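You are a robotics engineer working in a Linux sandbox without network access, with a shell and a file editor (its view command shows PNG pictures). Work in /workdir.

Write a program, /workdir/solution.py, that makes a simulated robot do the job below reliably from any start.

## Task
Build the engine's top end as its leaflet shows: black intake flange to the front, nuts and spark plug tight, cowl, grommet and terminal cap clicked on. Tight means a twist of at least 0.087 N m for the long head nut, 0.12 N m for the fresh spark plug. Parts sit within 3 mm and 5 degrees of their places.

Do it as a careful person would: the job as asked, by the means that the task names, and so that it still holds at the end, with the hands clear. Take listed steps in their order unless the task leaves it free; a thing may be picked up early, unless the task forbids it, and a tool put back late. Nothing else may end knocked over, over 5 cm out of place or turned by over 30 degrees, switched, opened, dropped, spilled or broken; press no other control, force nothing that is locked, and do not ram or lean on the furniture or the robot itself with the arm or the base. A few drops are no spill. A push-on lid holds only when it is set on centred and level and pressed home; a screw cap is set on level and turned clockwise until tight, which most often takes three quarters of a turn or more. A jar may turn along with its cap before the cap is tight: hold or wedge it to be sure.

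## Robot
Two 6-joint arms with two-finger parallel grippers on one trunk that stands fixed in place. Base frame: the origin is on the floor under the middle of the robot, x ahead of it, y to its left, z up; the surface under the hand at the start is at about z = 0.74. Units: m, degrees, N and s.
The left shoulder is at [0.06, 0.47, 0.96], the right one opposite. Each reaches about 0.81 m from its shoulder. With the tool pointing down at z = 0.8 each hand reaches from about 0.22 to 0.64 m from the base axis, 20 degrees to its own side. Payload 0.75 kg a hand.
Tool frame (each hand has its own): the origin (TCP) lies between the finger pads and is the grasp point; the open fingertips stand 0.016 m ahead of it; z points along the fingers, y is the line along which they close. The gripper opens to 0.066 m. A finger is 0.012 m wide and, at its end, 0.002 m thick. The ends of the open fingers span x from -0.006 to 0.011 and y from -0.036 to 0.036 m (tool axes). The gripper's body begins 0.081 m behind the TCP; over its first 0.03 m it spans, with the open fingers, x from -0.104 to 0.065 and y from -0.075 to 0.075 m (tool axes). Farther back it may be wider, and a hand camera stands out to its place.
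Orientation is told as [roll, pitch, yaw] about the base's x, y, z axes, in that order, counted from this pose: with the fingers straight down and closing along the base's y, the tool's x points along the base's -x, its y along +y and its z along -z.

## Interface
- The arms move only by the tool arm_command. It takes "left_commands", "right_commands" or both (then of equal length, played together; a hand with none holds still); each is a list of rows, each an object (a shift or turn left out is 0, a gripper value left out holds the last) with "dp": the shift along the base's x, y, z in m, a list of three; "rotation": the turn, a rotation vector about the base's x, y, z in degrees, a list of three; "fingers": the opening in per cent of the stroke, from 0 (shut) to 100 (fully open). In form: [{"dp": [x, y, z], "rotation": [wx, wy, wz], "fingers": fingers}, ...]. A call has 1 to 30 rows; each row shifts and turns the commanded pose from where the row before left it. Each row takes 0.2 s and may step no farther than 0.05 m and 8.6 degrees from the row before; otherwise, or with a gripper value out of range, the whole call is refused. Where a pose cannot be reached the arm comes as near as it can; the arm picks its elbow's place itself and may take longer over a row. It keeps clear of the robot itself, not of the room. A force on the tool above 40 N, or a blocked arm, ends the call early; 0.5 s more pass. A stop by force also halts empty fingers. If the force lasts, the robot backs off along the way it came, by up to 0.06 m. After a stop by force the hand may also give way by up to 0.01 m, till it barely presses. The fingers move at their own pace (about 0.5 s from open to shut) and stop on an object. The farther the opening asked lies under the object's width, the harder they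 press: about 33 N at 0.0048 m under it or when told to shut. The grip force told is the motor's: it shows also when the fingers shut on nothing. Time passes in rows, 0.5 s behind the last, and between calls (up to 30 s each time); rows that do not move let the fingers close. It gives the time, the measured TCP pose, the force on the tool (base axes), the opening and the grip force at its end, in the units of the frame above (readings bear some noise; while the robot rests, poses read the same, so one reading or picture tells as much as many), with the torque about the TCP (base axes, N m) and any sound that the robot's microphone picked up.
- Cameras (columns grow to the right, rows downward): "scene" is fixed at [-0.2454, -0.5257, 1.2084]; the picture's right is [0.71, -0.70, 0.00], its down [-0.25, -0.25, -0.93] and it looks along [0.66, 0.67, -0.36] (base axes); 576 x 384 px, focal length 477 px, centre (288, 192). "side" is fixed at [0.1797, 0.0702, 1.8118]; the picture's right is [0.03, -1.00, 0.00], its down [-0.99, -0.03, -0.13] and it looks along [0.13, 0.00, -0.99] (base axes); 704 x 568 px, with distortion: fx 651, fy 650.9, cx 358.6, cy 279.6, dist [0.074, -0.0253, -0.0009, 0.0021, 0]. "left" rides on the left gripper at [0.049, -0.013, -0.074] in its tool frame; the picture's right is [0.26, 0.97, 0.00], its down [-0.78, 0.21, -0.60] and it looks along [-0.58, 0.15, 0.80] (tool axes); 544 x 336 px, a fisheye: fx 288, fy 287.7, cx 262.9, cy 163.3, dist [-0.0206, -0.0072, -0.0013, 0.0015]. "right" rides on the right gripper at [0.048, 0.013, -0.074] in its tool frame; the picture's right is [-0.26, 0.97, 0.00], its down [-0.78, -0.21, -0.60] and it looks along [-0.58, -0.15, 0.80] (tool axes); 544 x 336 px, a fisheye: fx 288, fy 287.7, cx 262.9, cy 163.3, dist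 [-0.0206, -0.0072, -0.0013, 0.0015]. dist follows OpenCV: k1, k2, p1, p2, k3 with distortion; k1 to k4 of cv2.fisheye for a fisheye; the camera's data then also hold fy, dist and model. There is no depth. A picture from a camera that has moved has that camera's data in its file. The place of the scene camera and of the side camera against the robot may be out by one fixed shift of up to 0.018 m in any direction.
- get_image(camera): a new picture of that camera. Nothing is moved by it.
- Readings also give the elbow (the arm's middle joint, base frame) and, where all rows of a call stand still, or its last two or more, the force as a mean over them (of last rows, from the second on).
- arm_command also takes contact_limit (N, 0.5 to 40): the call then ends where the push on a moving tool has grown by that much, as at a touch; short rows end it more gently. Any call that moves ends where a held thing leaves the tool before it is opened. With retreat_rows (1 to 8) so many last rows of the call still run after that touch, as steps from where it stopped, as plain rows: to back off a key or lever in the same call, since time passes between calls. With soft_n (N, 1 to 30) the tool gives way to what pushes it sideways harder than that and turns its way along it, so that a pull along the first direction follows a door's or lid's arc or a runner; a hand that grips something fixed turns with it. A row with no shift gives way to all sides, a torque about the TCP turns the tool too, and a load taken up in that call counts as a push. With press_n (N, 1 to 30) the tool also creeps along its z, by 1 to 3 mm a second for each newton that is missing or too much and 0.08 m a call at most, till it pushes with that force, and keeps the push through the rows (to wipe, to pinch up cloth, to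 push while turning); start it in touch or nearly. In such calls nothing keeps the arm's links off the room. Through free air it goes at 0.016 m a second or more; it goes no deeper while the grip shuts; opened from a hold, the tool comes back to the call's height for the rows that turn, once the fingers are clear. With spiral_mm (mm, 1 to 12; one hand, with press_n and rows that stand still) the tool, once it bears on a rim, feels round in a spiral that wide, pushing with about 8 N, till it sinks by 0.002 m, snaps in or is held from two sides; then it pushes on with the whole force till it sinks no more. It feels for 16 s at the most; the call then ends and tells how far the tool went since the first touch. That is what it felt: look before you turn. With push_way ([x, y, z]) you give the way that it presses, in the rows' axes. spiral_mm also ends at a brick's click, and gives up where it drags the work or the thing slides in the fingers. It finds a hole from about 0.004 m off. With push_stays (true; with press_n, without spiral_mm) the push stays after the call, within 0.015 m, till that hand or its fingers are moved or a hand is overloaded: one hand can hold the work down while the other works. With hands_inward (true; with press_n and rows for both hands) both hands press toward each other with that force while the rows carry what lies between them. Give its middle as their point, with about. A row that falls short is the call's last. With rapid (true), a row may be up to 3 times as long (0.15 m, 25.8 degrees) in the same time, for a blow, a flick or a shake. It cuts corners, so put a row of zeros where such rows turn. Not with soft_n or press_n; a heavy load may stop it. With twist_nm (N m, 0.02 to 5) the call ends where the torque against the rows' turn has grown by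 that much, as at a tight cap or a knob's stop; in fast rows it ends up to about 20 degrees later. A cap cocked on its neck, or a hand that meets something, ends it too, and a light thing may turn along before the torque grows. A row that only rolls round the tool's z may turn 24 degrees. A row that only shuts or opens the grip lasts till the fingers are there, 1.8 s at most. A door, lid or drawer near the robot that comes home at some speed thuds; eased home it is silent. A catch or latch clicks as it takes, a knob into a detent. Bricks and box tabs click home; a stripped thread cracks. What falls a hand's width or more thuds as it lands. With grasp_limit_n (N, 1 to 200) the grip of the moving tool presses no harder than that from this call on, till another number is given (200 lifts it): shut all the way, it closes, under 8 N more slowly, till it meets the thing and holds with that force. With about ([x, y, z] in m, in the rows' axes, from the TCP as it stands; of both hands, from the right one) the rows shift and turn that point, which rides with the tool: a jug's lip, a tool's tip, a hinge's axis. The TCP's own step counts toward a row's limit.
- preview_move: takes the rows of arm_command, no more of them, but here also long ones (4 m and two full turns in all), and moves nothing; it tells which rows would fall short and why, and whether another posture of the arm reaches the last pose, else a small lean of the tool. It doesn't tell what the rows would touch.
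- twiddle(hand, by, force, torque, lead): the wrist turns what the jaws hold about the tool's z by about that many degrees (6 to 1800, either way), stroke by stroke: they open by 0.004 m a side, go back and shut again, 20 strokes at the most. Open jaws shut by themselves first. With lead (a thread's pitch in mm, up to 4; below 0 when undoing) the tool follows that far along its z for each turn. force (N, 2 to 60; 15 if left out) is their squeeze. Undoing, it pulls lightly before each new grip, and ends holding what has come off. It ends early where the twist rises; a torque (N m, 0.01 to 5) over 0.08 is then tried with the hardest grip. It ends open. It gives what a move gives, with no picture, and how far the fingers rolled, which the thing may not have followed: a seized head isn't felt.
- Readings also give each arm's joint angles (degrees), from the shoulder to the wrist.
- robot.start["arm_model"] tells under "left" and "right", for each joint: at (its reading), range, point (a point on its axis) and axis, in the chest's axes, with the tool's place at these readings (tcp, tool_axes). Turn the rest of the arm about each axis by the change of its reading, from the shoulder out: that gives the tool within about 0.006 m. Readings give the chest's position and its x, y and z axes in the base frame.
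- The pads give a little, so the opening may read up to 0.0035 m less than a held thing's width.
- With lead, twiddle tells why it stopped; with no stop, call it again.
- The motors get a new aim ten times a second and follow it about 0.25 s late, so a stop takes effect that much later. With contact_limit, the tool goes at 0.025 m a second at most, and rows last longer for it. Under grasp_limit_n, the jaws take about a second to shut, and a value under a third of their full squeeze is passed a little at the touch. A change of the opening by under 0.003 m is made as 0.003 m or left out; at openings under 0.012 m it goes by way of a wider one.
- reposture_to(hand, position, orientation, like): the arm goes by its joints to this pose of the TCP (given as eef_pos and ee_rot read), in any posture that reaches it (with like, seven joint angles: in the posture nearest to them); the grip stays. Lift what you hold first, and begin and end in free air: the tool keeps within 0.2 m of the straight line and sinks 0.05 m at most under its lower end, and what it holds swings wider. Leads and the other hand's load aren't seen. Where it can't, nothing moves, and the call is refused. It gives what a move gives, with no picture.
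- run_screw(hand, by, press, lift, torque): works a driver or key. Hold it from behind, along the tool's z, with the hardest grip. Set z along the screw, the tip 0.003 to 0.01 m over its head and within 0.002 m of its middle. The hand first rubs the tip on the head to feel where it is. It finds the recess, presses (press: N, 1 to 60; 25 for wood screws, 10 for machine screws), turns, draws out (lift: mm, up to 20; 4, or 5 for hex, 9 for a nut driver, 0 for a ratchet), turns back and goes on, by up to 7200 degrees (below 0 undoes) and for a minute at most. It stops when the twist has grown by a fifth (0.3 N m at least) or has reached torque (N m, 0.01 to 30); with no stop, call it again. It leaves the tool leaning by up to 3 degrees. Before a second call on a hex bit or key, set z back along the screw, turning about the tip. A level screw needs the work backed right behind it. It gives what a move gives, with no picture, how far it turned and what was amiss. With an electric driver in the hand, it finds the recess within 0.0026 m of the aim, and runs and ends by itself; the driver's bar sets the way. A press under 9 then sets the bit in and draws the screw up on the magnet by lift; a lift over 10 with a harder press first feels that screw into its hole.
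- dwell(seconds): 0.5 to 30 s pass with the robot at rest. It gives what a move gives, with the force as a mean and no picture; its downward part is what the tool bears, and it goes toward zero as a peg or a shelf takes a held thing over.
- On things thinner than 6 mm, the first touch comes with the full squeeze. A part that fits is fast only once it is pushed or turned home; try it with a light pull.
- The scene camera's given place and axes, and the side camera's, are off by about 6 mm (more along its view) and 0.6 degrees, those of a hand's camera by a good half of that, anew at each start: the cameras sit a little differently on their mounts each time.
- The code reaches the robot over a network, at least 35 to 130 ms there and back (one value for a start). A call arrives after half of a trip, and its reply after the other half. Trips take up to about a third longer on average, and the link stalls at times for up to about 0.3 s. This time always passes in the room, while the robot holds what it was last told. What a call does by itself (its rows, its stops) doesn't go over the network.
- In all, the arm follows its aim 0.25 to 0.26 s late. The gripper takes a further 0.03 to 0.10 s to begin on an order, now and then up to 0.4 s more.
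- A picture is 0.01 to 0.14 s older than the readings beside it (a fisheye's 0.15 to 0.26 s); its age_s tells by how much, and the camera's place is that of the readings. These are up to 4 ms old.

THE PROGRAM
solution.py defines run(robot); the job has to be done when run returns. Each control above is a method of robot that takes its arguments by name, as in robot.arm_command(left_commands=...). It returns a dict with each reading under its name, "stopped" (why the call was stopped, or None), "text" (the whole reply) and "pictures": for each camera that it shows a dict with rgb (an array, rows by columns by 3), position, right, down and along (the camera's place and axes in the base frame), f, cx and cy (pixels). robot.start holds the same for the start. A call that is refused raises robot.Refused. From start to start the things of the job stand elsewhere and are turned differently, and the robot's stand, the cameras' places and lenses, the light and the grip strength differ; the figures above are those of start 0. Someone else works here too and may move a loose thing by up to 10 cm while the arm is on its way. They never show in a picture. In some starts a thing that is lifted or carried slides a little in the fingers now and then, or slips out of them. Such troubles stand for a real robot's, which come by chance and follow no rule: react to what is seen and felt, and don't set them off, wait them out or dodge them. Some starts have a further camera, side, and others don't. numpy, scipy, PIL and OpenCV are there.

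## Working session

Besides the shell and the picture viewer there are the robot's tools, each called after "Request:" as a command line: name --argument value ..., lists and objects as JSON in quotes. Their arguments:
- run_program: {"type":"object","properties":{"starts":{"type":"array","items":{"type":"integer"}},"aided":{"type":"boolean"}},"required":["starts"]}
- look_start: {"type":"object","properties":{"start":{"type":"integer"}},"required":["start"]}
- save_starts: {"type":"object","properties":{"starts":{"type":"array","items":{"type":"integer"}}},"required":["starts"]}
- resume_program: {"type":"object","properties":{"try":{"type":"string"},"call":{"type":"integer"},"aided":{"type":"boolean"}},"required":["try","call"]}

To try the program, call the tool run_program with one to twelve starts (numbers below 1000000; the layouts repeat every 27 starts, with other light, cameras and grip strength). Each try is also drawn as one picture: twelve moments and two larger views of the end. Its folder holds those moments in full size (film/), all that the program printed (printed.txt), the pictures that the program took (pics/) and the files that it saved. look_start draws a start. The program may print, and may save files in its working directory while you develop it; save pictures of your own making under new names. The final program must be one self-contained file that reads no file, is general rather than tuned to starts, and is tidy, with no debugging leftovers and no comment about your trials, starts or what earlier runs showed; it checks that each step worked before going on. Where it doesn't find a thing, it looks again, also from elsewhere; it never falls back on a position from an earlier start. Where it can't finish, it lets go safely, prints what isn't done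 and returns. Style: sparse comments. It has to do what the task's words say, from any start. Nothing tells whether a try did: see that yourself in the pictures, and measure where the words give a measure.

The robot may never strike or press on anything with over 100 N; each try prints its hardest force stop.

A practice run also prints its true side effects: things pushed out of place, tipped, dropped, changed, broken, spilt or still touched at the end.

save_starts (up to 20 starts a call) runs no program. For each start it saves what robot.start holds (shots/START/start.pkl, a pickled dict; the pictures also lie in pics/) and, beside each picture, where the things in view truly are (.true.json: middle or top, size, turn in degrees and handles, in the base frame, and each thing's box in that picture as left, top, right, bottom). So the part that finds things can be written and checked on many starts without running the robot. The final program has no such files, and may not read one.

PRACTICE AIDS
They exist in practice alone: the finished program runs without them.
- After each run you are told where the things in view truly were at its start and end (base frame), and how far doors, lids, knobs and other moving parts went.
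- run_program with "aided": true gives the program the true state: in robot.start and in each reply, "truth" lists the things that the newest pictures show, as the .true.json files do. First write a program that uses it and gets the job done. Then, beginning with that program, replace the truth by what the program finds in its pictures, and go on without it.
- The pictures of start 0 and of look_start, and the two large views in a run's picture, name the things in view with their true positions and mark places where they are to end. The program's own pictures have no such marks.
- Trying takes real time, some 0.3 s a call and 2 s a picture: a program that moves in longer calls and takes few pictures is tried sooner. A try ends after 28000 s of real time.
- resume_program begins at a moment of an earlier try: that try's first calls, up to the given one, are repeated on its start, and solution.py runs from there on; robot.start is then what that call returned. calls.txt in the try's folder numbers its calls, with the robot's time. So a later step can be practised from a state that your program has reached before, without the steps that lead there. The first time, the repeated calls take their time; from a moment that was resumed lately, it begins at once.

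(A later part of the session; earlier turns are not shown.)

```bash
cd /workdir; cat w/src/m_hands.py w/src/n_run.py
```

```text
# ---------------------------------------------------------------- handling

def between_pads(shape, grip, gap):
    """Whether a shape that sat like this in the hand would touch the pads."""
    x, y, z = (carry(grip, shape.edges[:, :3]) - TIP).T
    return ((np.abs(y) > gap / 2 - 1.5) & (z < 0.5) & (x > 0.36 * z - 5.5) & (x < 5.5 - 0.2 * z)).any()


def swivels(part):
    """A held part's pose in the hand, and the poses that it may have turned to."""
    pivot = shift(*TIP - [0, 0, 3])
    tilts = pivot @ turn('y', sorted(range(-48, 49, 6), key=abs)) @ inverse(pivot)
    return np.concatenate([tilts @ part.local @ turn('z', yaw) for yaw in ((0, 30) if part.kind.period == 60 else (0,))])


def register(views, anchors, blockers, fingers=None):
    """Finds the hands of these views against the anchors. Barrel and head have some play on the studs while these show."""
    free = {view.hand: (view.hand.local, spread(0.25, 0.8)) for view in views}
    kinds = [getattr(body, 'kind', None) for body in anchors]
    if NUT not in kinds and len(views) > 1:
        free.update({body: (body.local, spread([0.01, 0.01, 0.3], [0.3, 0.3, 0.01])) for body, kind in zip(anchors, kinds) if kind in (BARREL, HEAD)})
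    pairs = [(view, body) for view in views for body in anchors] + [(view, fingers) for view in views[1:] if fingers]
    refine(pairs, free, blockers, (7, 5, 4, 3, 2, 1.5))
    return pairs, free


def measure(arm, watcher, anchors):
    """Finds the hand against the anchors, and the held part in the hand."""
    part, before, own = arm.held, arm.held.local, arm.look()
    views = [own] + ([watcher.look()] if watcher else [])
    part.parent, fingers = own.hand, Frame(np.eye(4), hand_shape(own.gap), own.hand)
    known, free = register(views, anchors, [fingers, part], fingers)
    pairs, loose, reach = [(view, part) for view in views], spread([2, 5, 2], [1.5, 0.7, 1.5]), 3 + part.kind.radius / 3
    search(part, views, anchors + [fingers], swivels(part), box_grid(reach / 14, reach, 0.8, reach), loose)
    free[part] = part.local, loose
    support = refine(known + pairs, free, [fingers], (2, 1.5, 1.5))[0]
    shot(views, [part, fingers] + anchors, part)
    log('measure', ' '.join('%.2f/%d' % support[k] for k in pairs), 'anchors', ' '.join('%.2f' % share({k: v for k, v in support.items() if k[0] is w and k[1] is not part} or {0: (0, 0)}) for w in views), 'hand', offset(own.hand.local, free[own.hand][0]).round(1), 'grip', offset(part.local, before).round(1), 'at', part.pose[:3, 3].round(1), 'lean %.1f gap %.1f' % (lean(part.pose), own.gap), 'F', arm.reading('force').round(), error_of(part))
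    part.parent = arm
    for view in views:
        view.arm.trust(view)
    if share({pair: support[pair] for pair in pairs}) < 0.7 * part.kind.sure:
        part.local = before
        raise Trouble(f'the {part.kind.name} does not show in the fingers')


def lift(arm, height):
    """Straight up as far as the arm reaches."""
    poses = np.array([shift(z=z) @ arm.hand for z in np.linspace(0, height, 9)])
    arm.steer(poses[max(np.cumprod(joint_margin(arm.joints(poses)) > -3).sum() - 1, 0)])


def release(arm):
    part = arm.held
    arm.relax()
    part.local, part.parent, arm.held = part.pose, None, None
    arm.fingers(arm.gap + 9)
    lift(arm, max(carry(part.pose, part.shape.corners)[:, 2].max() - carry(arm.hand, TIP)[2], 0) + 16)


def pick(bench, arm, part, way, views):
    kind, relief = part.kind, bench.relief()
    grasp, width = kind.tools[way], kind.widths[way]
    T = part.pose @ grasp
    rise = max(relief.reach_depth(arm, arm.calibration.joints(T), 6), carry(part.pose, part.shape.corners)[:, 2].max() - carry(T, TIP)[2]) + 12
    travel(arm, arm.calibration.joints(shift(z=rise) @ T), relief)
    view, around = arm.look(), neighbours(bench.bodies(), part.middle)
    fit(part, views + [view], around, spread(2, 1.5))
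    support, count = refine([(view, part)], {}, around, (1.5,))[0][view, part]
    log('last look %.2f/%d' % (support, count), offset(view.hand.local, arm.hand).round(1), error_of(part))
    if support < 0.6 * kind.sure and count > 15 and not part.doubted:
        shot([view], [part], part)
        part.doubted = True
        raise Trouble(f'the {kind.name} seems to have moved')
    arm.trust(view)
    T = part.pose @ grasp
    pinch = 2.0 * (kind.height < 3 and bench.relief([part]).depth(carry(T, finger_skin(width, 4)) - [0, 0, 1], 0) > 0)
    arm.fingers(width + 8)
    arm.steer(shift(z=11) @ T)
    for _ in range(4):
        arm.hover(shift(z=5) @ T, 0.8, tries=4)
        arm.step(shift(z=-pinch) @ T)
        miss = arm.miss(T)
        log('at grasp', miss.round(1), 'pinch', pinch, 'F', arm.reading('force').round())
        if norm(miss[:2]) < 1.3 and -2 - pinch < miss[2] < 1.2 - pinch / 2:
            break
    arm.fingers(width - 4 if kind is GROMMET else 0, kind.squeeze)
    log('gap %.1f for' % arm.gap, width, 'force', arm.reading('grip_force'))
    if abs(arm.gap - width + 1.5) > 3.5:
        arm.fingers(width + 8)
        lift(arm, rise)
        raise Trouble(f'the fingers missed the {kind.name}')
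    on_engine = part.foot > DECK - 10
    part.local = inverse(arm.hand) @ part.pose
    part.local[1, 3] = inverse(grasp)[1, 3]
    part.parent, part.doubted, arm.held, arm.held_gap = arm, False, part, arm.gap
    lift(arm, bench.relief().depth(part.pose[None, :3, 3], 30) + 12 if on_engine else rise + 8)


def set_down(bench, arm, goal, look=True):
    part = arm.held
    travel(arm, arm.calibration.joints(shift(z=22) @ goal @ inverse(part.local)), bench.relief())
    if look:
        measure(arm, None, neighbours(bench.bodies(), goal[:3, 3], 110))
    T = goal @ inverse(part.local)
    arm.hover(shift(z=5) @ T, 0.8, tries=4)
    arm.step(shift(z=-1) @ T)
    log('set down', offset(part.pose, goal).round(1), 'F', arm.reading('force').round())
    release(arm)
    part.local = shift(*(part.middle - carry(goal, [0, 0, part.kind.height / 2]))[:2]) @ goal


def watch(bench, arm, poses):
    """Puts the other arm where its camera has a good view of the held part as this arm brings it to these poses."""
    part, watcher, relief = arm.held, bench.rig.other(arm), bench.relief()
    target = carry(poses[0], [0, 0, min(part.kind.height / 2, 8)])
    views, grid = camera_poses(watcher, target, [170, 200, 240], np.arange(10, 61, 10),
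                               heading(target - watcher.base[:3, 3]) + np.arange(-60, 61, 15), [-40, 0, 40])
    Q, hand = watcher.calibration.joints(views), poses[0] @ inverse(part.local)
    ok = np.flatnonzero(joint_margin(Q) > 4)
    for pose in poses:
        ok = ok[apart(watcher, Q[ok], arm, arm.calibration.joints(pose @ inverse(part.local))) > 15] if len(ok) else ok
    ok = ok[relief.reach_depth(watcher, Q[ok], 10) == 0] if len(ok) else ok
    if not len(ok):
        return None
    own = unit(target - carry(hand, arm.mount[:3, 3]))
    blockers = [Frame(hand, hand_shape(arm.gap))] + bench.stack()
    points = carry(poses[0], part.shape.edges[::len(part.shape.edges) // 60 + 1, :3])
    cost = {}
    for i in ok:
        if tuple(grid[i, :3]) not in cost:
            eye = carry(views[i], watcher.mount[:3, 3])
            cost[tuple(grid[i, :3])] = (100 * np.any([hidden(body, points, eye) for body in blockers], 0).mean()
                                        + 40 * (unit(target - eye) @ own) ** 2 + 0.15 * grid[i, 0] + 0.4 * abs(grid[i, 1] - 28))
    best = min(ok, key=lambda i: cost[tuple(grid[i, :3])] + 0.1 * abs(grid[i, 3]))
    log('watch', grid[best].round(), round(cost[tuple(grid[best, :3])]))
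    travel(watcher, Q[best], relief)
    return watcher


def swing(arm, pose, tool, start, end):
    """Joint readings that carry the tool clockwise round a part's axis, from one angle to another."""
    angles = np.linspace(start, end, int(abs(end - start) / 7.6) + 2)[1:]
    path = arm.joints(pose @ turn('z', -angles) @ tool)
    if joint_margin(path).min() < -6:
        raise Trouble(f'the {arm.side} arm cannot turn that far')
    return list(path)


def has_entered(part, seat, top):
    depth, aside = top - part.foot, norm((part.pose - seat.pose)[:2, 3])
    room = top - seat.z - seat.drop
    if room < 4:
        return depth > room - 2.3 and aside < 1.8 and lean(part.pose) < 7
    return depth > 2 and aside < 2.5 and lean(part.pose) < (25 if part.kind is WASHER else 7)


def lower(bench, arm, seat, goal):
    """Brings the held part over its seat and threads it down to where it can be let go. Gives the arm that watched."""
    part, stack, end = arm.held, bench.stack(), seat.z + seat.drop

    def at(z, aside=(0, 0)):
        return shift(*aside, z - goal[2, 3]) @ goal

    def descend(z):
        for stop in np.linspace(part.foot, z, max(int((part.foot - z + 28) / 30), 0) + 1)[1:]:
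            arm.steer(at(stop) @ inverse(part.local))
            measure(arm, watcher, stack)
            if part.foot > stop + 5:
                raise Trouble(f'the {part.kind.name} sticks on its way down')

    watcher = watch(bench, arm, [at(seat.gates[0][0] + 8), at(seat.clear + 16), goal] + [goal @ turn('z', -60)] * bool(seat.lead))
    travel(arm, arm.calibration.joints(at(seat.clear + 16) @ inverse(part.local)), bench.relief())
    measure(arm, watcher, stack)
    for top, bottom in seat.gates:
        descend(top + 9)
        for k in range(8):
            aside = 0.35 * np.sqrt(k) * np.array([np.cos(2.4 * k), np.sin(2.4 * k)])
            (arm.hover if top == seat.gates[0][0] else arm.step)(at(top + 3.5, aside) @ inverse(part.local))
            log('hover', offset(part.pose, at(top)).round(1))
            arm.step(at(bottom, aside) @ inverse(part.local))
            if seat.lead:
                arm.follow(swing(arm, at(bottom + 1), inverse(part.local), 0, 60))
            measure(arm, watcher, stack)
            if has_entered(part, seat, top):
                break
            lift(arm, top + 6 - part.foot)
        else:
            raise Trouble(f'the {part.kind.name} does not go on')
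    if not seat.lead:
        descend(end)
    return watcher


def best_tool(bench, part, place, tools, widths, costs, stroke=False):
    """The arm, the turn about a place and the tool that suit best for working on a mounted part."""
    relief, options = bench.relief([part]), []
    for arm in bench.rig.arms:
        cost = effort(arm, place @ EVERY_15[:, None] @ tools, widths, 30, relief, relief) + costs
        cost = over_a_stroke(cost) if stroke else cost
        options.append((cost.min(), arm, *np.unravel_index(cost.argmin(), cost.shape)))
    cost, arm, i, way = min(options, key=lambda option: option[0])
    log('best tool', arm.side, round(cost), 'yaw', 15 * i, 'tilt %.0f' % lean(tools[way] @ DOWN))
    if np.isinf(cost):
        raise Trouble(f'no arm can work on the {part.kind.name}')
    return arm, EVERY_15[i], way


def approach(bench, arm, T):
    """Brings the empty hand over T and finds it there against the engine."""
    bench.park(bench.rig.other(arm))
    arm.fingers(WIDE)
    relief = bench.relief()
    travel(arm, arm.calibration.joints(shift(z=relief.reach_depth(arm, arm.calibration.joints(T), 6) + 14) @ T), relief)
    view = arm.look()
    before = view.hand.local
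    bench.learn(view)
    log('approach', offset(view.hand.local, before).round(1))


def tighten(bench, seat):
    """Runs a nut or plug down in strokes of a sixth of a turn. Once it is tight, the fingers ride up on its corners."""
    part, kind = seat.part, seat.kind
    flats = kind.widths[0]
    ways = kind.widths == flats
    z, tools = min(part.foot, seat.z + seat.drop), kind.tools[ways]
    arm, yaw, way = best_tool(bench, part, seat.pose, tools, kind.widths[ways] + 2, kind.costs[ways], stroke=True)
    tool, opening = tools[way], flats + 9.5

    def place():
        return shift(z=z - seat.z) @ seat.pose @ yaw
    begin = (heading(yaw[:, 0]) - heading(part.pose[:, 0])) % 60
    approach(bench, arm, place() @ turn('z', -begin) @ tool)
    arm.fingers(opening)
    arm.steer(place() @ turn('z', -begin) @ tool)
    arm.follow([0] + swing(arm, place(), tool, begin, 60) + [opening] + swing(arm, place(), tool, 60, 0), grasp_limit_n=12)
    narrowest, stalls, gaps = flats - 0.3, 0, [0]
    for stroke in range(int(6 * seat.drop / seat.lead) + 30):
        if norm(arm.miss(place() @ tool)) > 1.2:
            arm.step(place() @ tool)
        pause = 53 if stroke % 2 else 23
        arm.follow([0] + swing(arm, place(), tool, 0, pause), grasp_limit_n=FIRM[kind] if stalls else 12)
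        gaps.append(arm.gap)
        arm.follow(swing(arm, place(), tool, pause, 60) + [opening] + swing(arm, place(), tool, 60, 0))
        stalls = stalls + 1 if max(gaps[-2:]) > narrowest + 0.055 * flats else 0
        narrowest, z = min(narrowest, gaps[-1]), max(z - seat.lead / 6, seat.z)
        if stalls == 5 or gaps[-1] < flats - 3:
            break
    log('strokes', len(gaps), ' '.join('%.1f' % g for g in gaps))
    lift(arm, kind.height + 10)
    part.local = place()
    return stalls == 5


def press_home(bench, seat, limit):
    """Presses on the top of a part with both fingertips."""
    part, gap = seat.part, PRESS_GAP[seat.kind]
    corner, tilts = TIP + [4.7, 0, 0], np.arange(12, 61, 6)
    tools = tool_pose((0, 0, part.kind.height), 0, tilts) @ shift(*-corner)
    place = shift(*part.pose[:3, 3])
    arm, yaw, way = best_tool(bench, part, place, tools, np.full(len(tools), gap - 7), 0.5 * tilts)
    T = place @ yaw @ tools[way]
    approach(bench, arm, T)
    arm.fingers(gap)
    arm.steer(shift(z=11) @ T)
    arm.hover(shift(z=5) @ T)
    arm.step(shift(z=-1) @ T)
    for _ in range(16):
        force, miss = arm.reading('force'), carry(arm.hand, corner) - carry(T, corner)
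        log('press', miss.round(1), force.round(), bench.rig.clicks)
        if force[2] > limit or miss[2] < -9 or not arm.shove(corner, np.r_[0.4 * force[:2], -3.5]):
            break
    arm.relax()
    lift(arm, 30)


FIRM = {NUT: 26, PLUG: 20}
PRESS_GAP = {COWL: 30.7, GROMMET: 27.5, CAP: 3.0}


# ---------------------------------------------------------------- the job

class Job:
    TRIES = 14

    def __init__(self, robot):
        self.rig = Rig(robot)
        self.bench, self.seats = Bench(self.rig), seats()

    def get_ready(self):
        for arm in self.rig.arms:
            arm.move(arm.parked)
        for arm in self.rig.arms:
            if not (any(fit_fingers(arm) for _ in range(3)) and find_engine(arm, self.bench.engine) and calibrate(arm, self.bench.engine)):
                raise Trouble(f'the {arm.side} camera could not find the engine')
            self.bench.park(arm)
        self.bench.survey(Bench.WHOLE)

    def deliver(self, seat):
        """Takes a part one leg of its way: to a place for a new grip, or to its seat."""
        bench, kind = self.bench, seat.kind
        planners = [Planner(bench, part, seat) for part in bench.find(kind)]
        if not planners:
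            raise Missing(f'the {kind.name} cannot be found')
        planner = min(planners, key=lambda p: min(p.at_rest(arm).min() for arm in self.rig.arms) - 100 * p.part.staged)
        part, looked = planner.part, {}
        cost, arm, way, twin, stage = planner.first_leg()
        while arm not in looked:
            looked[arm] = bench.examine(arm, part)
            cost, arm, way, twin, stage = planner.first_leg()
        if np.isinf(cost):
            raise Trouble(f'no arm can take the {kind.name}')
        bench.park(self.rig.other(arm))
        part.local = part.local @ twin
        pick(bench, arm, part, way, looked[arm])
        grip = inverse(part.local)[None], kind.widths[[way]]
        if stage is not None:
            set_down(bench, arm, stage[planner.at_stage(arm, stage, *grip).argmin()])
            part.staged = True
            return
        poses, cost = planner.at_seat(arm, *grip)
        watcher = lower(bench, arm, seat, poses[cost.argmin()])
        release(arm)
        seat.part, part.mounted = part, True
        arm.fingers(WIDE)
        self.check(seat, [arm.look()] + ([watcher.look()] if watcher else []))

    def close_looks(self, seat):
        """A picture of the seat from each arm."""
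        views, relief = [], self.bench.relief()
        for arm in self.rig.arms:
            self.bench.park(self.rig.other(arm))
            arm.fingers(WIDE)
            views.append(self.bench.vantage(arm, seat.pose[:3, 3] + [0, 0, 5], 130 + seat.kind.radius, 35, 0, relief))
        return [view for view in views if view]

    def check(self, seat, views):
        """Finds the seat's part in the views. Where it is not on its seat, it counts as loose again or as lost."""
        part, kind, stack = seat.part, seat.kind, self.bench.stack()
        anchors = [body for body in stack if body is not part]
        refine([(view, body) for view in views for body in anchors], {view.hand: (view.hand.local, spread(0.25, 0.8)) for view in views}, stack)
        level = seat.pose @ turn('z', heading(part.pose[:, 0]))
        guesses = [level, part.pose] + [shift(z=z) @ level for z in (2, seat.drop)]
        if seat.lead:
            guesses = [guess @ turn('z', yaw) for guess in guesses for yaw in (0, 20, 40)]
        best = -1, None
        for guess in guesses:
            part.local = guess
            support = share(refine([(view, part) for view in views], {part: (guess, spread([1.5, 1.5, 5], 1))}, stack)[0])
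            best = (support, part.local) if support > best[0] + 0.02 else best
        support, part.local = best
        shot(views, stack, part)
        miss = part.pose[:3, 3] - seat.pose[:3, 3]
        log('check', kind.name, '%.2f' % support, miss.round(1), 'lean %.1f yaw %.0f' % (lean(part.pose), heading(part.pose[:, 0])), error_of(part))
        seen = support > 0.7 * kind.sure
        if not (seen and norm(miss[:2]) < 3 and miss[2] < seat.drop + 2.5 and lean(part.pose) < (25 if kind.height < 3 else 7)):
            seat.part, part.mounted = None, False
            if not seen:
                self.bench.forget(part)
            raise Trouble(f'the {kind.name} is not on its seat')
        if miss[2] < 2.2 and lean(part.pose) < 4:
            part.local = shift(*miss[:2]) @ seat.pose @ turn('z', heading(part.pose[:, 0]))
        return miss[2]

    def secure(self, seat):
        """Tightens the seat's part or clicks it on, where it needs that. True once it holds."""
        if seat.lead:
            tight = tighten(self.bench, seat)
            return self.check(seat, self.close_looks(seat)) < 2.2 and tight
        if seat.kind in PRESS_GAP:
            for limit in 27, 34:
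                press_home(self.bench, seat, limit)
                if self.rig.clicks > seat.clicks:
                    break
            self.check(seat, self.close_looks(seat))
            if self.rig.clicks == seat.clicks:
                seat.part.mounted, seat.part = False, None
                return False
        return True

    def free_hands(self, seat):
        """After trouble: sets down what is still held, or writes it off as lost."""
        for arm in self.rig.arms:
            part = arm.held
            if part and not arm.slipped:
                if norm(part.pose[:2, 3]) < 50:
                    lift(arm, max(seat.clear + 14 - part.foot, 5))
                planner, grip = Planner(self.bench, part, seat), (inverse(part.local)[None], np.array([arm.gap]))
                poses = np.concatenate(list(planner.stages()) or [part.pose[None]])
                cost = planner.at_stage(arm, poses, *grip)[:, 0] + 0.02 * norm(poses[:, :2, 3] - part.pose[:2, 3])
                set_down(self.bench, arm, poses[cost.argmin()], look=False)
            elif part:
                part.local, part.parent, arm.held, arm.slipped = part.pose, None, None, False
                arm.fingers(arm.held_gap + 8)
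                lift(arm, 30)
                if norm((part.pose - seat.pose)[:2, 3]) < 8:
                    part.local = shift(z=seat.drop) @ seat.pose @ turn('z', heading(part.pose[:, 0]))
                    seat.part, part.mounted = part, True
                    self.check(seat, self.close_looks(seat))
                else:
                    self.bench.forget(part)

    def mount(self, seat):
        below = [s.part for s in self.seats if s.done and s.kind is CENTRED_ON.get(seat.kind)]
        if below:
            seat.pose[:2, 3] = below[0].pose[:2, 3]
        for _ in range(self.TRIES):
            try:
                self.free_hands(seat)
                if seat.part is None:
                    seat.clicks = self.rig.clicks
                    self.deliver(seat)
                if seat.part and self.secure(seat):
                    seat.done = True
                    return
            except Missing:
                raise
            except Trouble as trouble:
                log('TROUBLE', trouble)
                print(f'Trying again: {trouble}.')
        raise Trouble(f'the {seat.kind.name} could not be fitted')

    def stand_clear(self):
        seat = next((seat for seat in self.seats if not seat.done), self.seats[-1])
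        for step in [lambda: self.free_hands(seat)] * 2 + [lambda arm=arm: self.bench.park(arm) for arm in self.rig.arms]:
            try:
                step()
            except Trouble as trouble:
                print(f'While standing clear: {trouble}.')


CENTRED_ON = {PLUG: HEAD, COWL: HEAD, GROMMET: COWL, CAP: PLUG}


def run(robot):
    job = Job(robot)
    try:
        job.get_ready()
        for seat in job.seats:
            job.mount(seat)
    except Trouble as trouble:
        print(f'Stopped: {trouble}.')
    job.stand_clear()
    left = [seat.kind.name for seat in job.seats if not seat.done]
    print('Not done: ' + ', '.join(left) + '.' if left else 'The top end is built.')
```

```bash
cd /workdir; cat w/devhook.py; echo ------; cat w/sm.py; echo -----; cat w/lr.sh w/lg.sh; echo ----; cat w/ed.py; echo ----; cat w/tc.py; echo ---; cat w/sh.py
```

```text
# ================================================================ DEV
import pickle, time, sys, os, traceback
np.set_printoptions(precision=2, suppress=True, linewidth=200)
DEV = dict(calls=0, n=0, views=[], t0=time.time())
_call, _look = Rig.call, Arm.look
LOG = open('log.txt', 'w')
def log(*a): print('[%d|%d]' % (DEV['calls'], DEV['n']), *a, flush=True, file=LOG)
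def call(self, name, **k):
    r = _call(self, name, **k); DEV['calls'] += 1
    if name != 'get_image' and (r.get('stopped') or 'short' in r.get('text', '')):
        log('STOP', name, r.get('stopped'), [l[:300] for l in r['text'].split('\n') if 'short' in l or 'note' in l.lower()])
    if name == 'get_image': DEV['pic'] = list(r['pictures'].values())[0]; DEV['truth'] = r.get('truth')
    return r
def look(self):
    v = _look(self); v.n = DEV['n']
    p = {k: x for k, x in DEV['pic'].items() if k != 'rgb'}
    cv2.imwrite('v%04d.png' % v.n, v.rgb[:, :, ::-1])
    extra = DEV['snap']() if 'snap' in DEV else {}
    pickle.dump(dict(pic=p, side=self.side, q=v.q, hand=v.hand.local, mount=self.mount, gap=v.gap, truth=DEV['truth'], call=DEV['calls'],
                     other=self.rig.other(self).hand, other_gap=self.rig.other(self).gap, **extra), open('v%04d.pkl' % v.n, 'wb'))
    DEV['n'] += 1
    return v
Rig.call, Arm.look = call, look

LAY={0:(0,0),1:(0,0),3:(0,0),21:(0,0),5:(0,-50),6:(0,-50),23:(0,-50),15:(0,50),26:(0,50),11:(0,100),8:(50,0),10:(50,0),12:(50,0),13:(50,0),19:(50,0),25:(50,0),4:(50,-50),16:(50,-50),18:(50,-50),22:(50,-50),9:(50,-100),24:(50,100),20:(100,0),2:(100,-50),7:(100,-100),14:(100,50),17:(150,0)}
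START = int(os.getcwd().split('start')[-1].split('_')[0])
ORIGIN = np.array([440 + LAY[START % 27][0], 30 + LAY[START % 27][1], 740.])
def shots():
    sys.path.insert(0, '/workdir/w'); c = os.getcwd(); os.chdir('/workdir'); import tr; T = tr.truth(START % 27); os.chdir(c)
    return [(t['name'], np.array(t['centre']) * 1e3 - ORIGIN, t['yaw'], t.get('tilt', 0), np.array(t['size']) * 1e3) for t in T]

NAMED = dict(base=BASE_GASKET, barrel=BARREL, copper=COPPER_GASKET, head=HEAD, washer=WASHER, nut=NUT, plug=PLUG, cowl=COWL, grommet=GROMMET, cap=CAP)
def kind_of(n): return NAMED.get(n.split()[0] if 'gasket' in n else n.split()[-1])
def error_of(part):
    c = [(np.array(t['centre']) * 1e3 - ORIGIN, t) for t in DEV.get('truth') or [] if kind_of(t['name']) is part.kind]
    if not c: return 'unseen'
    p, t = min(c, key=lambda c: norm(c[0] - part.middle)); mid = carry(part.pose, [-3 * (part.kind is BARREL), 0, part.kind.height / 2])
    return 'TRUE%s err%s yaw %.0f tilt %s' % (p.round(), (mid - p).round(1), wrapped(heading(part.pose[:, 0]) - t['yaw'] - 90, part.kind.period or 1), t.get('tilt', 0))
def save(bench, tag, seats=()):
    S = dict(calls=DEV['calls'], n=DEV['n'], arms=[dict(shoulder=a.calibration.shoulder, values=a.calibration.values, sights=a.calibration.sights, mount=a.mount, command=a.command, bias=a.bias, drift=a.drift, held_gap=a.held_gap) for a in bench.rig.arms],
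             parts=[(p.kind.name, p.local, p.mounted, p.parent and p.parent.side) for p in bench.things], unknown=bench.unknown, seats=[(s.done, s.part and bench.things.index(s.part)) for s in seats], staged=[p.staged for p in bench.things], last_seen={k.name: v for k, v in bench.last_seen.items()})
    pickle.dump(S, open('%s.state' % tag, 'wb'))
def load(robot, run, tag):
    S = pickle.load(open('/workdir/runs/%03d_start%d/%s.state' % (run, START, tag), 'rb')); rig = Rig.__new__(Rig)
    rig.robot, rig.reply, rig.still, rig.clicks = robot, dict(robot.start), False, 0; rig.arms = []
    for side, c in zip(('left', 'right'), S['arms']):
        s = 1 if side == 'left' else -1
        a = Arm.__new__(Arm); a.rig, a.side, a.shoulder = rig, side, shift(60, s * 470, 960); a.parked = joints_for(inverse(a.shoulder) @ tool_pose((330, s * 370, 1040), -s * 20, 3))
        a.calibration = Calibration(c['shoulder']); a.calibration.values = c['values']; a.calibration.sights = c['sights']
        a.slipped = False; a.mount, a.command, a.bias, a.drift, a.held, a.held_gap = c['mount'], c['command'], np.zeros(6), c['drift'], None, c.get('held_gap', 0); rig.arms.append(a)
    rig.left, rig.right = rig.arms; DEV['calls'] = S['calls']; b = Bench(rig)
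    for n, T, m, h in S['parts']:
        p = Part([k for k in KINDS if k.name == n][0], T); p.mounted = m; b.things.append(p)
        if h: p.parent = getattr(rig, h); p.parent.held = p
    if 'unknown' in S: b.unknown = S['unknown']; b.unseen[:] = False; b.floor = clutter_heights(b.unknown, rig.left.base[0, 3] + 116); DEV['n'] = S['n']
    b.seats = seats()
    for p, f in zip(b.things, S.get('staged', ())): p.staged = f
    b.last_seen = {k: S['last_seen'][k.name] for k in KINDS if k.name in S.get('last_seen', {})}
    for s, (done, i) in zip(b.seats, S.get('seats', ())): s.done, s.part = done, None if i is None else b.things[i]
    return b
def shot(views, bodies, part, tag='o'):
    ims = []
    for v in views:
        c = v.project(part.middle); R = int((part.kind.radius * 1.25 + part.kind.height * .3 + 16) * 288 / norm(part.middle - v.eye)); s = 200 / R
        A = np.array([[-s, 0, 200 + s * c[0]], [0, -s, 200 + s * c[1]]]); a = cv2.warpAffine(np.ascontiguousarray(v.rgb[:, :, ::-1]), A, (400, 400), flags=cv2.INTER_CUBIC); a = ((a / 255.) ** .75 * 255).astype(np.uint8)
        for b in bodies:
            e = v.outline(b, bodies)
            if len(e):
                P, uv, n, _ = v.across(b.pose, e); d, t = v.find_edges(uv, n, 1.5)
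                for p, k in zip(uv, (t > .15) & (abs(d) < .8)): cv2.circle(a, tuple(int(x) for x in (A @ np.r_[p, 1]) * 16), 14, ((0, 255, 0) if b is part else (255, 200, 0)) if k else (255, 0, 255), -1, cv2.LINE_AA, 4)
        cv2.putText(a, str(v.n), (4, 16), 0, .55, (0, 255, 255), 2); cv2.imwrite('%s%04d.jpg' % (tag, v.n), a)
def true_of(name):
    return [(np.round(np.array(t['centre']) * 1e3 - ORIGIN), t['yaw'], t.get('tilt')) for t in DEV['truth'] or [] if name in t['name']]
_call2 = Rig.call
def call2(self, name, **k):
    r = _call2(self, name, **k)
    if r.get('sound') or 'sound' in r.get('text', '').lower() or 'heard' in r.get('text', '').lower(): log('SOUND', {k: v for k, v in r.items() if 'sound' in k}, [l for l in r['text'].split('\n') if 'sound' in l.lower() or 'heard' in l.lower()])
    return r
Rig.call = call2
TRACE = []
_call3 = Rig.call
def call3(self, name, **k):
    r = _call3(self, name, **k)
    if name != 'get_image' and hasattr(self, 'arms'):
        side = 'left' if 'left_commands' in k or k.get('hand') == 'left' else 'right'; a = getattr(self, side); rows = k.get(side + '_commands', [])
        e = dict(call=DEV['calls'], name=name, side=side, before=a.command.copy(), q=a.q, rows=rows, t=r['time_s'], force=a.reading('force'), torque=a.reading('torque'), gap=a.gap, stopped=r.get('stopped'), opts={x: y for x, y in k.items() if 'commands' not in x}, hand=a.hand, joints=r[side + '_joint angles'])
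        with open('trace.pkl', 'ab') as f: pickle.dump(e, f)
    return r
Rig.call = call3
------
import sys,glob,re
# sm.py run [starts]: one line for each start
for d in sorted(glob.glob('/workdir/runs/%03d_start*'%int(sys.argv[1])),key=lambda d:int(d.split('start')[-1])):
    s=int(d.split('start')[-1])
    if sys.argv[2:] and str(s) not in sys.argv[2:]: continue
    out=[]; cur=None; hov=0
    try: lines=open(d+'/log.txt').read().split('\n')
    except: continue
    for l in lines:
        m=re.search(r'=== deliver (\d+) (\w+)',l)
        if m:
            hov=0
            if m[1]!=cur: cur=m[1]; out.append(' '+cur)
            else: out.append('+')
        elif 'TROUBLE' in l:
            t=l.split('TROUBLE ')[1]; t=re.sub(r'the (base gasket|copper gasket|spark plug|terminal cap|washer|nut|barrel|head|cowl|grommet) ?','',t)
            out.append('<%s@%s>'%(' '.join(t.replace('the ','').replace('is ','').split()[:3]),l[1:l.index('|')]))
        elif 'STOPPED' in l: out.append('FAIL')
        elif 'REFUSED' in l: out.append('r')
        elif ' STOP ' in l and 'force' in l: out.append('F')
        elif 'Traceback' in l: out.append('CRASH')
        elif '] hover' in l:
            hov+=1
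            if hov>1+(cur=='1'): out.append('h')
    print('%d(%d):'%(s,s%27)+''.join(out))
-----
#!/bin/bash
# lr.sh run start from to : log lines by call number
/workdir/w/lg.sh $1 $2 | awk -F'[[|]' -v a=$3 -v b=$4 'NR>1 && $2>=a && $2<=b' | grep -v "last look\|\] found" | awk '!(/ plan /&&p==substr($0,index($0," plan "))){print} / plan /{p=substr($0,index($0," plan "))}' | cut -c1-${5:-170}
#!/bin/bash
# lg.sh [run] [start]: log of a run, squeezed
cd /workdir; if [ -n "$1" ]; then d=$(ls -d runs/$(printf %03d $1)_start${2:-*} | head -1); else d=$(ls -dt runs/* | head -1); fi; echo $d
sed -E 's/np.float64//g; s/array//g; s/\.0\]/]/g; s/([0-9]\.[0-9]{2})[0-9]+/\1/g; s/ +/ /g; s/\[ /[/g; s/ \]/]/g; s/([0-9])\.([] ,])/\1\2/g; s/-0([] ,])/0\1/g; s/([^0-9])0\./\1./g; s/anchors/A/; s/ hand \[[^]]*\]//; s/measure/M/; s/ yaw -?0//' $d/log.txt | cut -c1-200
----
def sub(f,a,b,n=1):
    f=f if '/' in f or f.endswith('.py') else __import__('glob').glob('/workdir/w/src/%s_*.py'%f)[0]
    s=open(f).read(); assert s.count(a)>=1,(f,a); assert n!=1 or s.count(a)==1,(f,a,s.count(a)); open(f,'w').write(s.replace(a,b))
def between(f,a,b,new):
    f=f if '/' in f or f.endswith('.py') else __import__('glob').glob('/workdir/w/src/%s_*.py'%f)[0]
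    s=open(f).read(); assert s.count(a)==1,(f,a,s.count(a)); i=s.index(a); j=s.index(b,i+1) if b else len(s); open(f,'w').write(s[:i]+new+s[j:])
----
import pickle,sys,numpy as np
np.set_printoptions(precision=1,suppress=True,linewidth=200)
def trace(run,start):
    out=[]
    with open('/workdir/runs/%03d_start%d/trace.pkl'%(run,start),'rb') as f:
        while 1:
            try: out.append(pickle.load(f))
            except EOFError: return out
if __name__=='__main__':
    run,start,a,b=map(int,sys.argv[1:5])
    for e in trace(run,start):
        if a<=e['call']<=b and e['name']!='dwell':
            tip=(e['hand']@[3,0,16.75,1])[:3]
            print(e['call'],e['name'][:3],e['side'][0],len(e['rows']),'t%.1f'%e['t'],'tip',tip,'q',np.round(e['q']).astype(int),'j5 %.0f'%e['joints'][5],'F',e['force'].round().astype(int),'gap %.1f'%e['gap'])
---
import sys,glob,cv2
sys.path.insert(0,'/workdir/w')
from mont import mont
# sh.py run start [cols scale] [indices]
run,start=int(sys.argv[1]),sys.argv[2]; cols=int(sys.argv[3]) if len(sys.argv)>3 else 4; sc=float(sys.argv[4]) if len(sys.argv)>4 else .8
d='/workdir/runs/%03d_start%s/'%(run,start); fs=[]
for a in sys.argv[5:]:
    k='v' if a[0]=='v' else 'o'; a=a.lstrip('vo'); r=a.split('-')
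    for i in range(int(r[0]),int(r[-1])+1): fs+=glob.glob(d+'%s%04d.%s'%(k,i,'jpg' if k=='o' else 'png'))
fs=fs or sorted(glob.glob(d+'o*.jpg'))
ims=[cv2.imread(f)[::-1,::-1].copy() if f.endswith('png') else cv2.imread(f) for f in fs]
mont(ims,cols,'/workdir/w/m.png',sc,[f[-8:-4] if f.endswith('png') else '' for f in fs]); print(len(fs))
```

```bash
cd /workdir; cat w/dev.py; echo -----; cat w/p1.py; echo ----; cat w/w2.py; ls; ls runs 2>/dev/null | tail -5; df -h . | tail -1
```

```text
import glob,pickle,sys,os,time
sys.path.insert(0,'/workdir/w')
for f in sorted(glob.glob('/workdir/w/src/[a-y]_*.py')): exec(compile(open(f).read(),f,'exec'))
from mont import mont
np.set_printoptions(precision=2,suppress=True,linewidth=200)
def rpy_pose(p,rpy):
    T=np.eye(4); T[:3,:3]=Rotation.from_euler('xyz',rpy,degrees=True).as_matrix(); T=T@DOWN; T[:3,3]=np.array(p)*1e3; return T
def cam_pose(p):
    T=np.eye(4); T[:3,:3]=Rotation.from_matrix(np.c_[p['right'],p['down'],p['along']]).as_matrix(); T[:3,3]=np.array(p['position'])*1e3; return T
def old(run,i,start='*'):
    f=sorted(glob.glob('/workdir/runs/%03d_start%s/%02d_*.pkl'%(run,start,i)))[0]; r=pickle.load(open(f,'rb')); h=list(r['pictures'])[0]; p=r['pictures'][h]
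    T=rpy_pose(r[h+'_eef_pos'],r[h+'_ee_rot']); v=View(p,T,inverse(T)@cam_pose(p),r[h+'_finger_gap']*1e3); v.r=r; v.h=h; v.read=T; v.p=p; v.name='%d_%d'%(run,i); return v
def drawv(v,bodies,size=500,blockers=(),pad=15,gamma=1.,box=None,dots=True):
    U=[];C=[]
    for b in bodies:
        e=v.outline(b,list(bodies)+list(blockers))
        if len(e):
            P,uv,n,_=v.across(b.pose,e); d,t=v.find_edges(uv,n,1.5); U.append(uv); C.append((t>.15)&(abs(d)<.8))
    if not U: U=[np.array([[0,0],[543,335.]])]; C=[np.zeros(2,bool)]
    uv=np.concatenate(U); ok=np.concatenate(C); c=uv if box is None else v.project(box)
    x0,y0=np.clip(c.min(0)-pad,0,[500,290]).astype(int); x1,y1=np.clip(c.max(0)+pad,[x0+20,y0+20],[544,336]).astype(int)
    s=size/max(x1-x0,y1-y0); a=v.rgb[y0:y1,x0:x1,::-1]
    if gamma!=1: a=((a/255.)**gamma*255).astype(np.uint8)
    a=cv2.resize(a,None,fx=s,fy=s,interpolation=cv2.INTER_CUBIC)
    if dots:
      for p,k in zip(uv,ok): cv2.circle(a,tuple(int(x) for x in ((p-[x0,y0]+.5)*s-.5)*16),18,(0,255,0) if k else (255,0,255),-1,cv2.LINE_AA,4)
    return np.ascontiguousarray(a[::-1,::-1])
def fitshape(make,par,names,pairs,free,reaches=(4,3,2,2,1.5,1.5),blockers=lambda v:(),pri=3.):
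    """pairs: (view, body); make(par,view)->Shape"""
    frames=list(free); nf=len(names); p0=dict(par)
    for reach in reaches:
        N=nf+6*len(frames); H=np.zeros((N,N)); g=np.zeros(N); cache={}; res=[]
        for v,b in pairs:
            key=v.gap if getattr(make,'gap',0) else 0
            if key not in cache:
                s0=make(par,v); D=[]
                for n in names:
                    for eps in (1e-3,-1e-3):
                        s1=make({**par,n:par[n]+eps},v)
                        if s1.edges.shape==s0.edges.shape and abs(s1.edges[:,:3]-s0.edges[:,:3]).max()<.3: break
                    D.append((s1.edges[:,:3]-s0.edges[:,:3])/eps if s1.edges.shape==s0.edges.shape else 0*s0.edges[:,:3])
                s0.edges=np.c_[s0.edges,np.arange(len(s0.edges))]; cache[key]=s0,np.array(D).reshape(nf,len(s0.edges),3)
            s0,D=cache[key]; b.shape=s0; T=b.pose
            e=s0.edges[s0.facing(carry(inverse(T),v.eye))]; e=e[v.shows(v.project(carry(T,e[:,:3])))]
            for o in [b]+list(blockers(v)):
                k=inverse(o.pose); e=e[~o.shape.hides(carry(k@T,e[:,:3]),carry(k,v.eye))]
            if len(e)<4: continue
            P,uv,n,sl=v.across(T,e); d,t=v.find_edges(uv,n,reach); J=np.zeros((len(P),N)); i=e[:,-1].astype(int)
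            J[:,:nf]=((D[:,i]@T[:3,:3].T)*sl).sum(2).T
            for k,f in enumerate(frames):
                sg=(f in b.chain())-(f in v.camera.chain())
                if sg:
                    A=f.parent.pose[:3,:3] if f.parent else np.eye(3); J[:,nf+6*k:nf+6*k+6]=sg*np.c_[np.radians(np.cross(P-f.pose[:3,3],sl))@A,sl@A]
            w=t/(1+(d/(.3*reach))**2)/(.4*reach)**2; c=np.flatnonzero(abs(J).sum(0)); H[np.ix_(c,c)]+=J[:,c].T@(J[:,c]*w[:,None]); g+=J.T@(w*d); res.append(abs(d[t>.3])); v.sup=np.mean((t>.15)&(abs(d)<.8))
        pr=np.concatenate([np.full(nf,pri**-2.)]+[np.asarray(free[f][1],float)**-2 for f in frames]); dr=np.concatenate([[par[n]-p0[n] for n in names]]+[offset(f.local,free[f][0]) for f in frames])
        x=np.linalg.solve(H+np.diag(pr),g-pr*dr)
        for i,n in enumerate(names): par[n]+=x[i]
        for k,f in enumerate(frames): f.local=nudged(f.local,x[nf+6*k:nf+6*k+6])
    C=np.linalg.inv(H+np.diag(pr))
    print(' '.join('%s=%.2f(%.2f)'%(n,par[n],C[i,i]**.5) for i,n in enumerate(names)),'| med %.3f'%np.median(np.concatenate(res)),'sup %.2f'%np.mean([v.sup for v,b in pairs if hasattr(v,'sup')]))
def nv(run,start,i):
    d='/workdir/runs/%03d_start%d/v%04d'%(run,start,i); r=pickle.load(open(d+'.pkl','rb')); p=dict(r['pic']); p['rgb']=cv2.imread(d+'.png')[:,:,::-1]
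    v=View(p,r['hand'],r['mount'],r['gap']); v.r=r; v.q=r['q']; v.side=r['side']; v.n=i; return v
def crop(v,P,R,size=450,gamma=.75):
    c=v.project(np.array(P,float)); s=size/2/(R*288/norm(np.array(P)-v.eye))
    A=np.array([[-s,0,size/2+s*c[0]],[0,-s,size/2+s*c[1]]]); a=cv2.warpAffine(np.ascontiguousarray(v.rgb[:,:,::-1]),A,(size,size),flags=cv2.INTER_CUBIC)
    return ((a/255.)**gamma*255).astype(np.uint8),A
def over(v,P,R,bodies,size=450,gamma=.75):
    a,A=crop(v,P,R,size,gamma)
    for b in bodies:
        e=v.outline(b,bodies)
        if len(e):
            _,uv,n,_=v.across(b.pose,e); d,t=v.find_edges(uv,n,1.5)
            for p,k in zip(uv,(t>.15)&(abs(d)<.8)): cv2.circle(a,tuple(int(x) for x in (A@np.r_[p,1])*16),16,(0,255,0) if k else (255,0,255),-1,cv2.LINE_AA,4)
    return a
NAMED = dict(base=BASE_GASKET, barrel=BARREL, copper=COPPER_GASKET, head=HEAD, washer=WASHER, nut=NUT, plug=PLUG, cowl=COWL, grommet=GROMMET, cap=CAP)
def st(run,start,tag):
    S=pickle.load(open('/workdir/runs/%03d_start%d/%s.state'%(run,start,tag),'rb')); out=[]
    for n,T,m,h in S['parts']:
        p=Part([k for k in KINDS if k.name==n][0],T); p.mounted=m; p.side=h; out.append(p)
    return out
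class Fake:
    def __init__(s): s.start={}
    def put(s,side,q,gap=66.):
        T=shift(60,470 if side=='left' else -470,960)@links(q)[2]
        s.start.update({side+'_eef_pos':T[:3,3]/1e3,side+'_ee_rot':Rotation.from_matrix((T@DOWN)[:3,:3]).as_euler('xyz',degrees=True),side+'_finger_gap':gap/1e3})
def offline(run,start,tag):
    global START,ORIGIN,log,DEV
    src=open('/workdir/w/devhook.py').read(); DEV={}; START=start; log=lambda *a:print(*a)
    exec(src[src.index('LAY='):src.index('START =')],globals()); ORIGIN=np.array([440+LAY[start%27][0],30+LAY[start%27][1],740.])
    exec(src[src.index('NAMED = '):src.index('def shot(')],globals())
    f=Fake(); S=pickle.load(open('/workdir/runs/%03d_start%d/%s.state'%(run,start,tag),'rb'))
    for side,c in zip(('left','right'),S['arms']): f.put(side,c['command'])
    globals()['shot']=lambda *a,**k:None
    return load(f,run,tag)
SURV={s:(34 if s<=116 else 35 if s in(118,119,120,121,123,125) else 36) for s in range(108,135)}
def survey(start):
    run=SURV[start]; out=[]
    for l in open('/workdir/runs/%03d_start%d/log.txt'%(run,start)):
        if ' survey ' in l and 'SAVED' not in l:
            a,b=l.split()[2:4]; out+=[nv(run,start,i) for i in range(int(a),int(b))]
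    b=offline(run,start,'survey')
    for v in out: v.arm=getattr(b.rig,v.side); v.hand.local=v.arm.calibration.hand(v.q)
    return b,out
-----
exec(open('w/dev.py').read())
cv2.setNumThreads(1)
def bench_of(s):
    b,V=survey(s); truth=b.things
    things,unknown=pickle.load(open('/tmp/det%d.pkl'%s,'rb'))
    K={k.name:k for k in KINDS}
    b.things=[Part(K[n],T) for n,T in things if n!='washer']+[p for p in truth if p.kind is WASHER]
    b.unknown=unknown; b.unseen[:]=False; b.floor=clutter_heights(b.unknown,b.rig.left.base[0,3]+116)
    return b
if __name__=='__main__':
  for s in map(int,sys.argv[1:]):
    b=bench_of(s); out=[]; t=time.time()
    for seat in seats():
        L=[]
        log=lambda *a:L.append(a)
        pl=[Planner(b,p,seat) for p in b.loose(seat.kind)]
        p=min(pl,key=lambda p:min(p.at_rest(a).min() for a in b.rig.arms))
        c,arm,way,tw,stage=p.first_leg()
        out.append('%s %s%.0f(%.0f)t%.0f%s'%(seat.kind.name.split()[0][:4],arm.side[0].upper(),c,p.at_rest(arm)[:,way].min(),lean(seat.kind.tools[way]@DOWN),'' if stage is None else 'S'))
        p.part.local=seat.pose; p.part.mounted=True
    print(s-108,'%.0fs'%(time.time()-t),' '.join(out),flush=True)
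----
exec(open('w/dev.py').read())
import re
cv2.setNumThreads(1)
def mcases(run,name):
    for d in sorted(glob.glob('runs/%03d_start*'%run)):
        s=int(d.split('start')[-1]); seq=[]; kind=None
        for l in list(open(d+'/log.txt'))+['[0|0] === deliver 0 x t=']:
            m=re.match(r'\[(\d+)\|(\d+)\] (.*)',l)
            if not m: continue
            if '=== deliver' in l:
                if seq and kind==name: yield run,s,tag,way,seq
                tag='c'+m[1]; kind=re.search(r'deliver \d+ (.*) t=',l)[1]; seq=[]
            elif m[3].startswith('plan'): way=int(re.search(r'way (\d+)',l)[1])
            elif re.match(r'measure \S+ \S+ anchors',m[3]) and 'TRUE' in l:
                seq.append((int(m[2])-2,np.array(re.search(r'TRUE\[(.*?)\]',l)[1].split(),float),float(l.split()[-1])))
class FA:
    def __init__(s): s.held=None
    def look(s): s.v.arm=s; return s.v
    def trust(s,v): s.pose=v.hand.local
    def reading(s,n): return np.zeros(3)
L=[]; log=lambda *a:L.append(a); error_of=lambda p:''
IM=[]
def shot(views,bodies,part): 
    if KEEP: IM.extend(over(v,part.middle,part.kind.radius+13,bodies,300) for v in views)
KEEP=False
def evaluate(C,kind,verbose=False):
    E=[]
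    for run,s,tag,way,seq in C:
        stack=[Frame(np.eye(4),CRANKCASE)]+[p for p in st(run,s,tag) if p.mounted]
        a,w=FA(),FA(); a.held=p=Part(kind,inverse(kind.tools[way]))
        for n,t,tilt in seq:
            a.v,w.v=nv(run,s,n),nv(run,s,n+1); bad=0
            try: measure(a,w,stack)
            except Trouble: bad=1
            e=p.middle-t; tilt=min(tilt,180-tilt); E.append(np.r_[s,n,e,lean(p.pose)-tilt,tilt,bad])
            if verbose and (norm(e[:2])>1.5 or abs(e[2])>1.8 or bad): print(s,n,e.round(1),'lean %.0f/%.0f'%(lean(p.pose),tilt),L[-1][1],'BAD'*bad)
    E=np.array(E); r=norm(E[:,2:4])
    print(len(E),'xy rms %.2f med %.2f >1.5: %d'%(np.sqrt((r**2).mean()),np.median(r),(r>1.5).sum()),'z %.2f sd %.2f'%(E[:,4].mean(),E[:,4].std()),'lean rms %.1f'%np.sqrt((E[:,5]**2).mean()),'bad',E[:,7].sum())
    return E
if __name__=='__main__':
    C=list(mcases(49,'washer'))
    for show in 'th','tbh','tbhc','thc':
        WASHER.shape=Shape(rod(6.95,0,1.6,holes=[(0,0,3.46)],show=show,pitch=1)); print(show,end=' '); evaluate(C,WASHER)
pics
runs
shots
solution.py
start0
w
049_start164
049_start167
049_start170
049_start173
049_start179
/dev/vda        252G  4.0G   78G   5% /
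```

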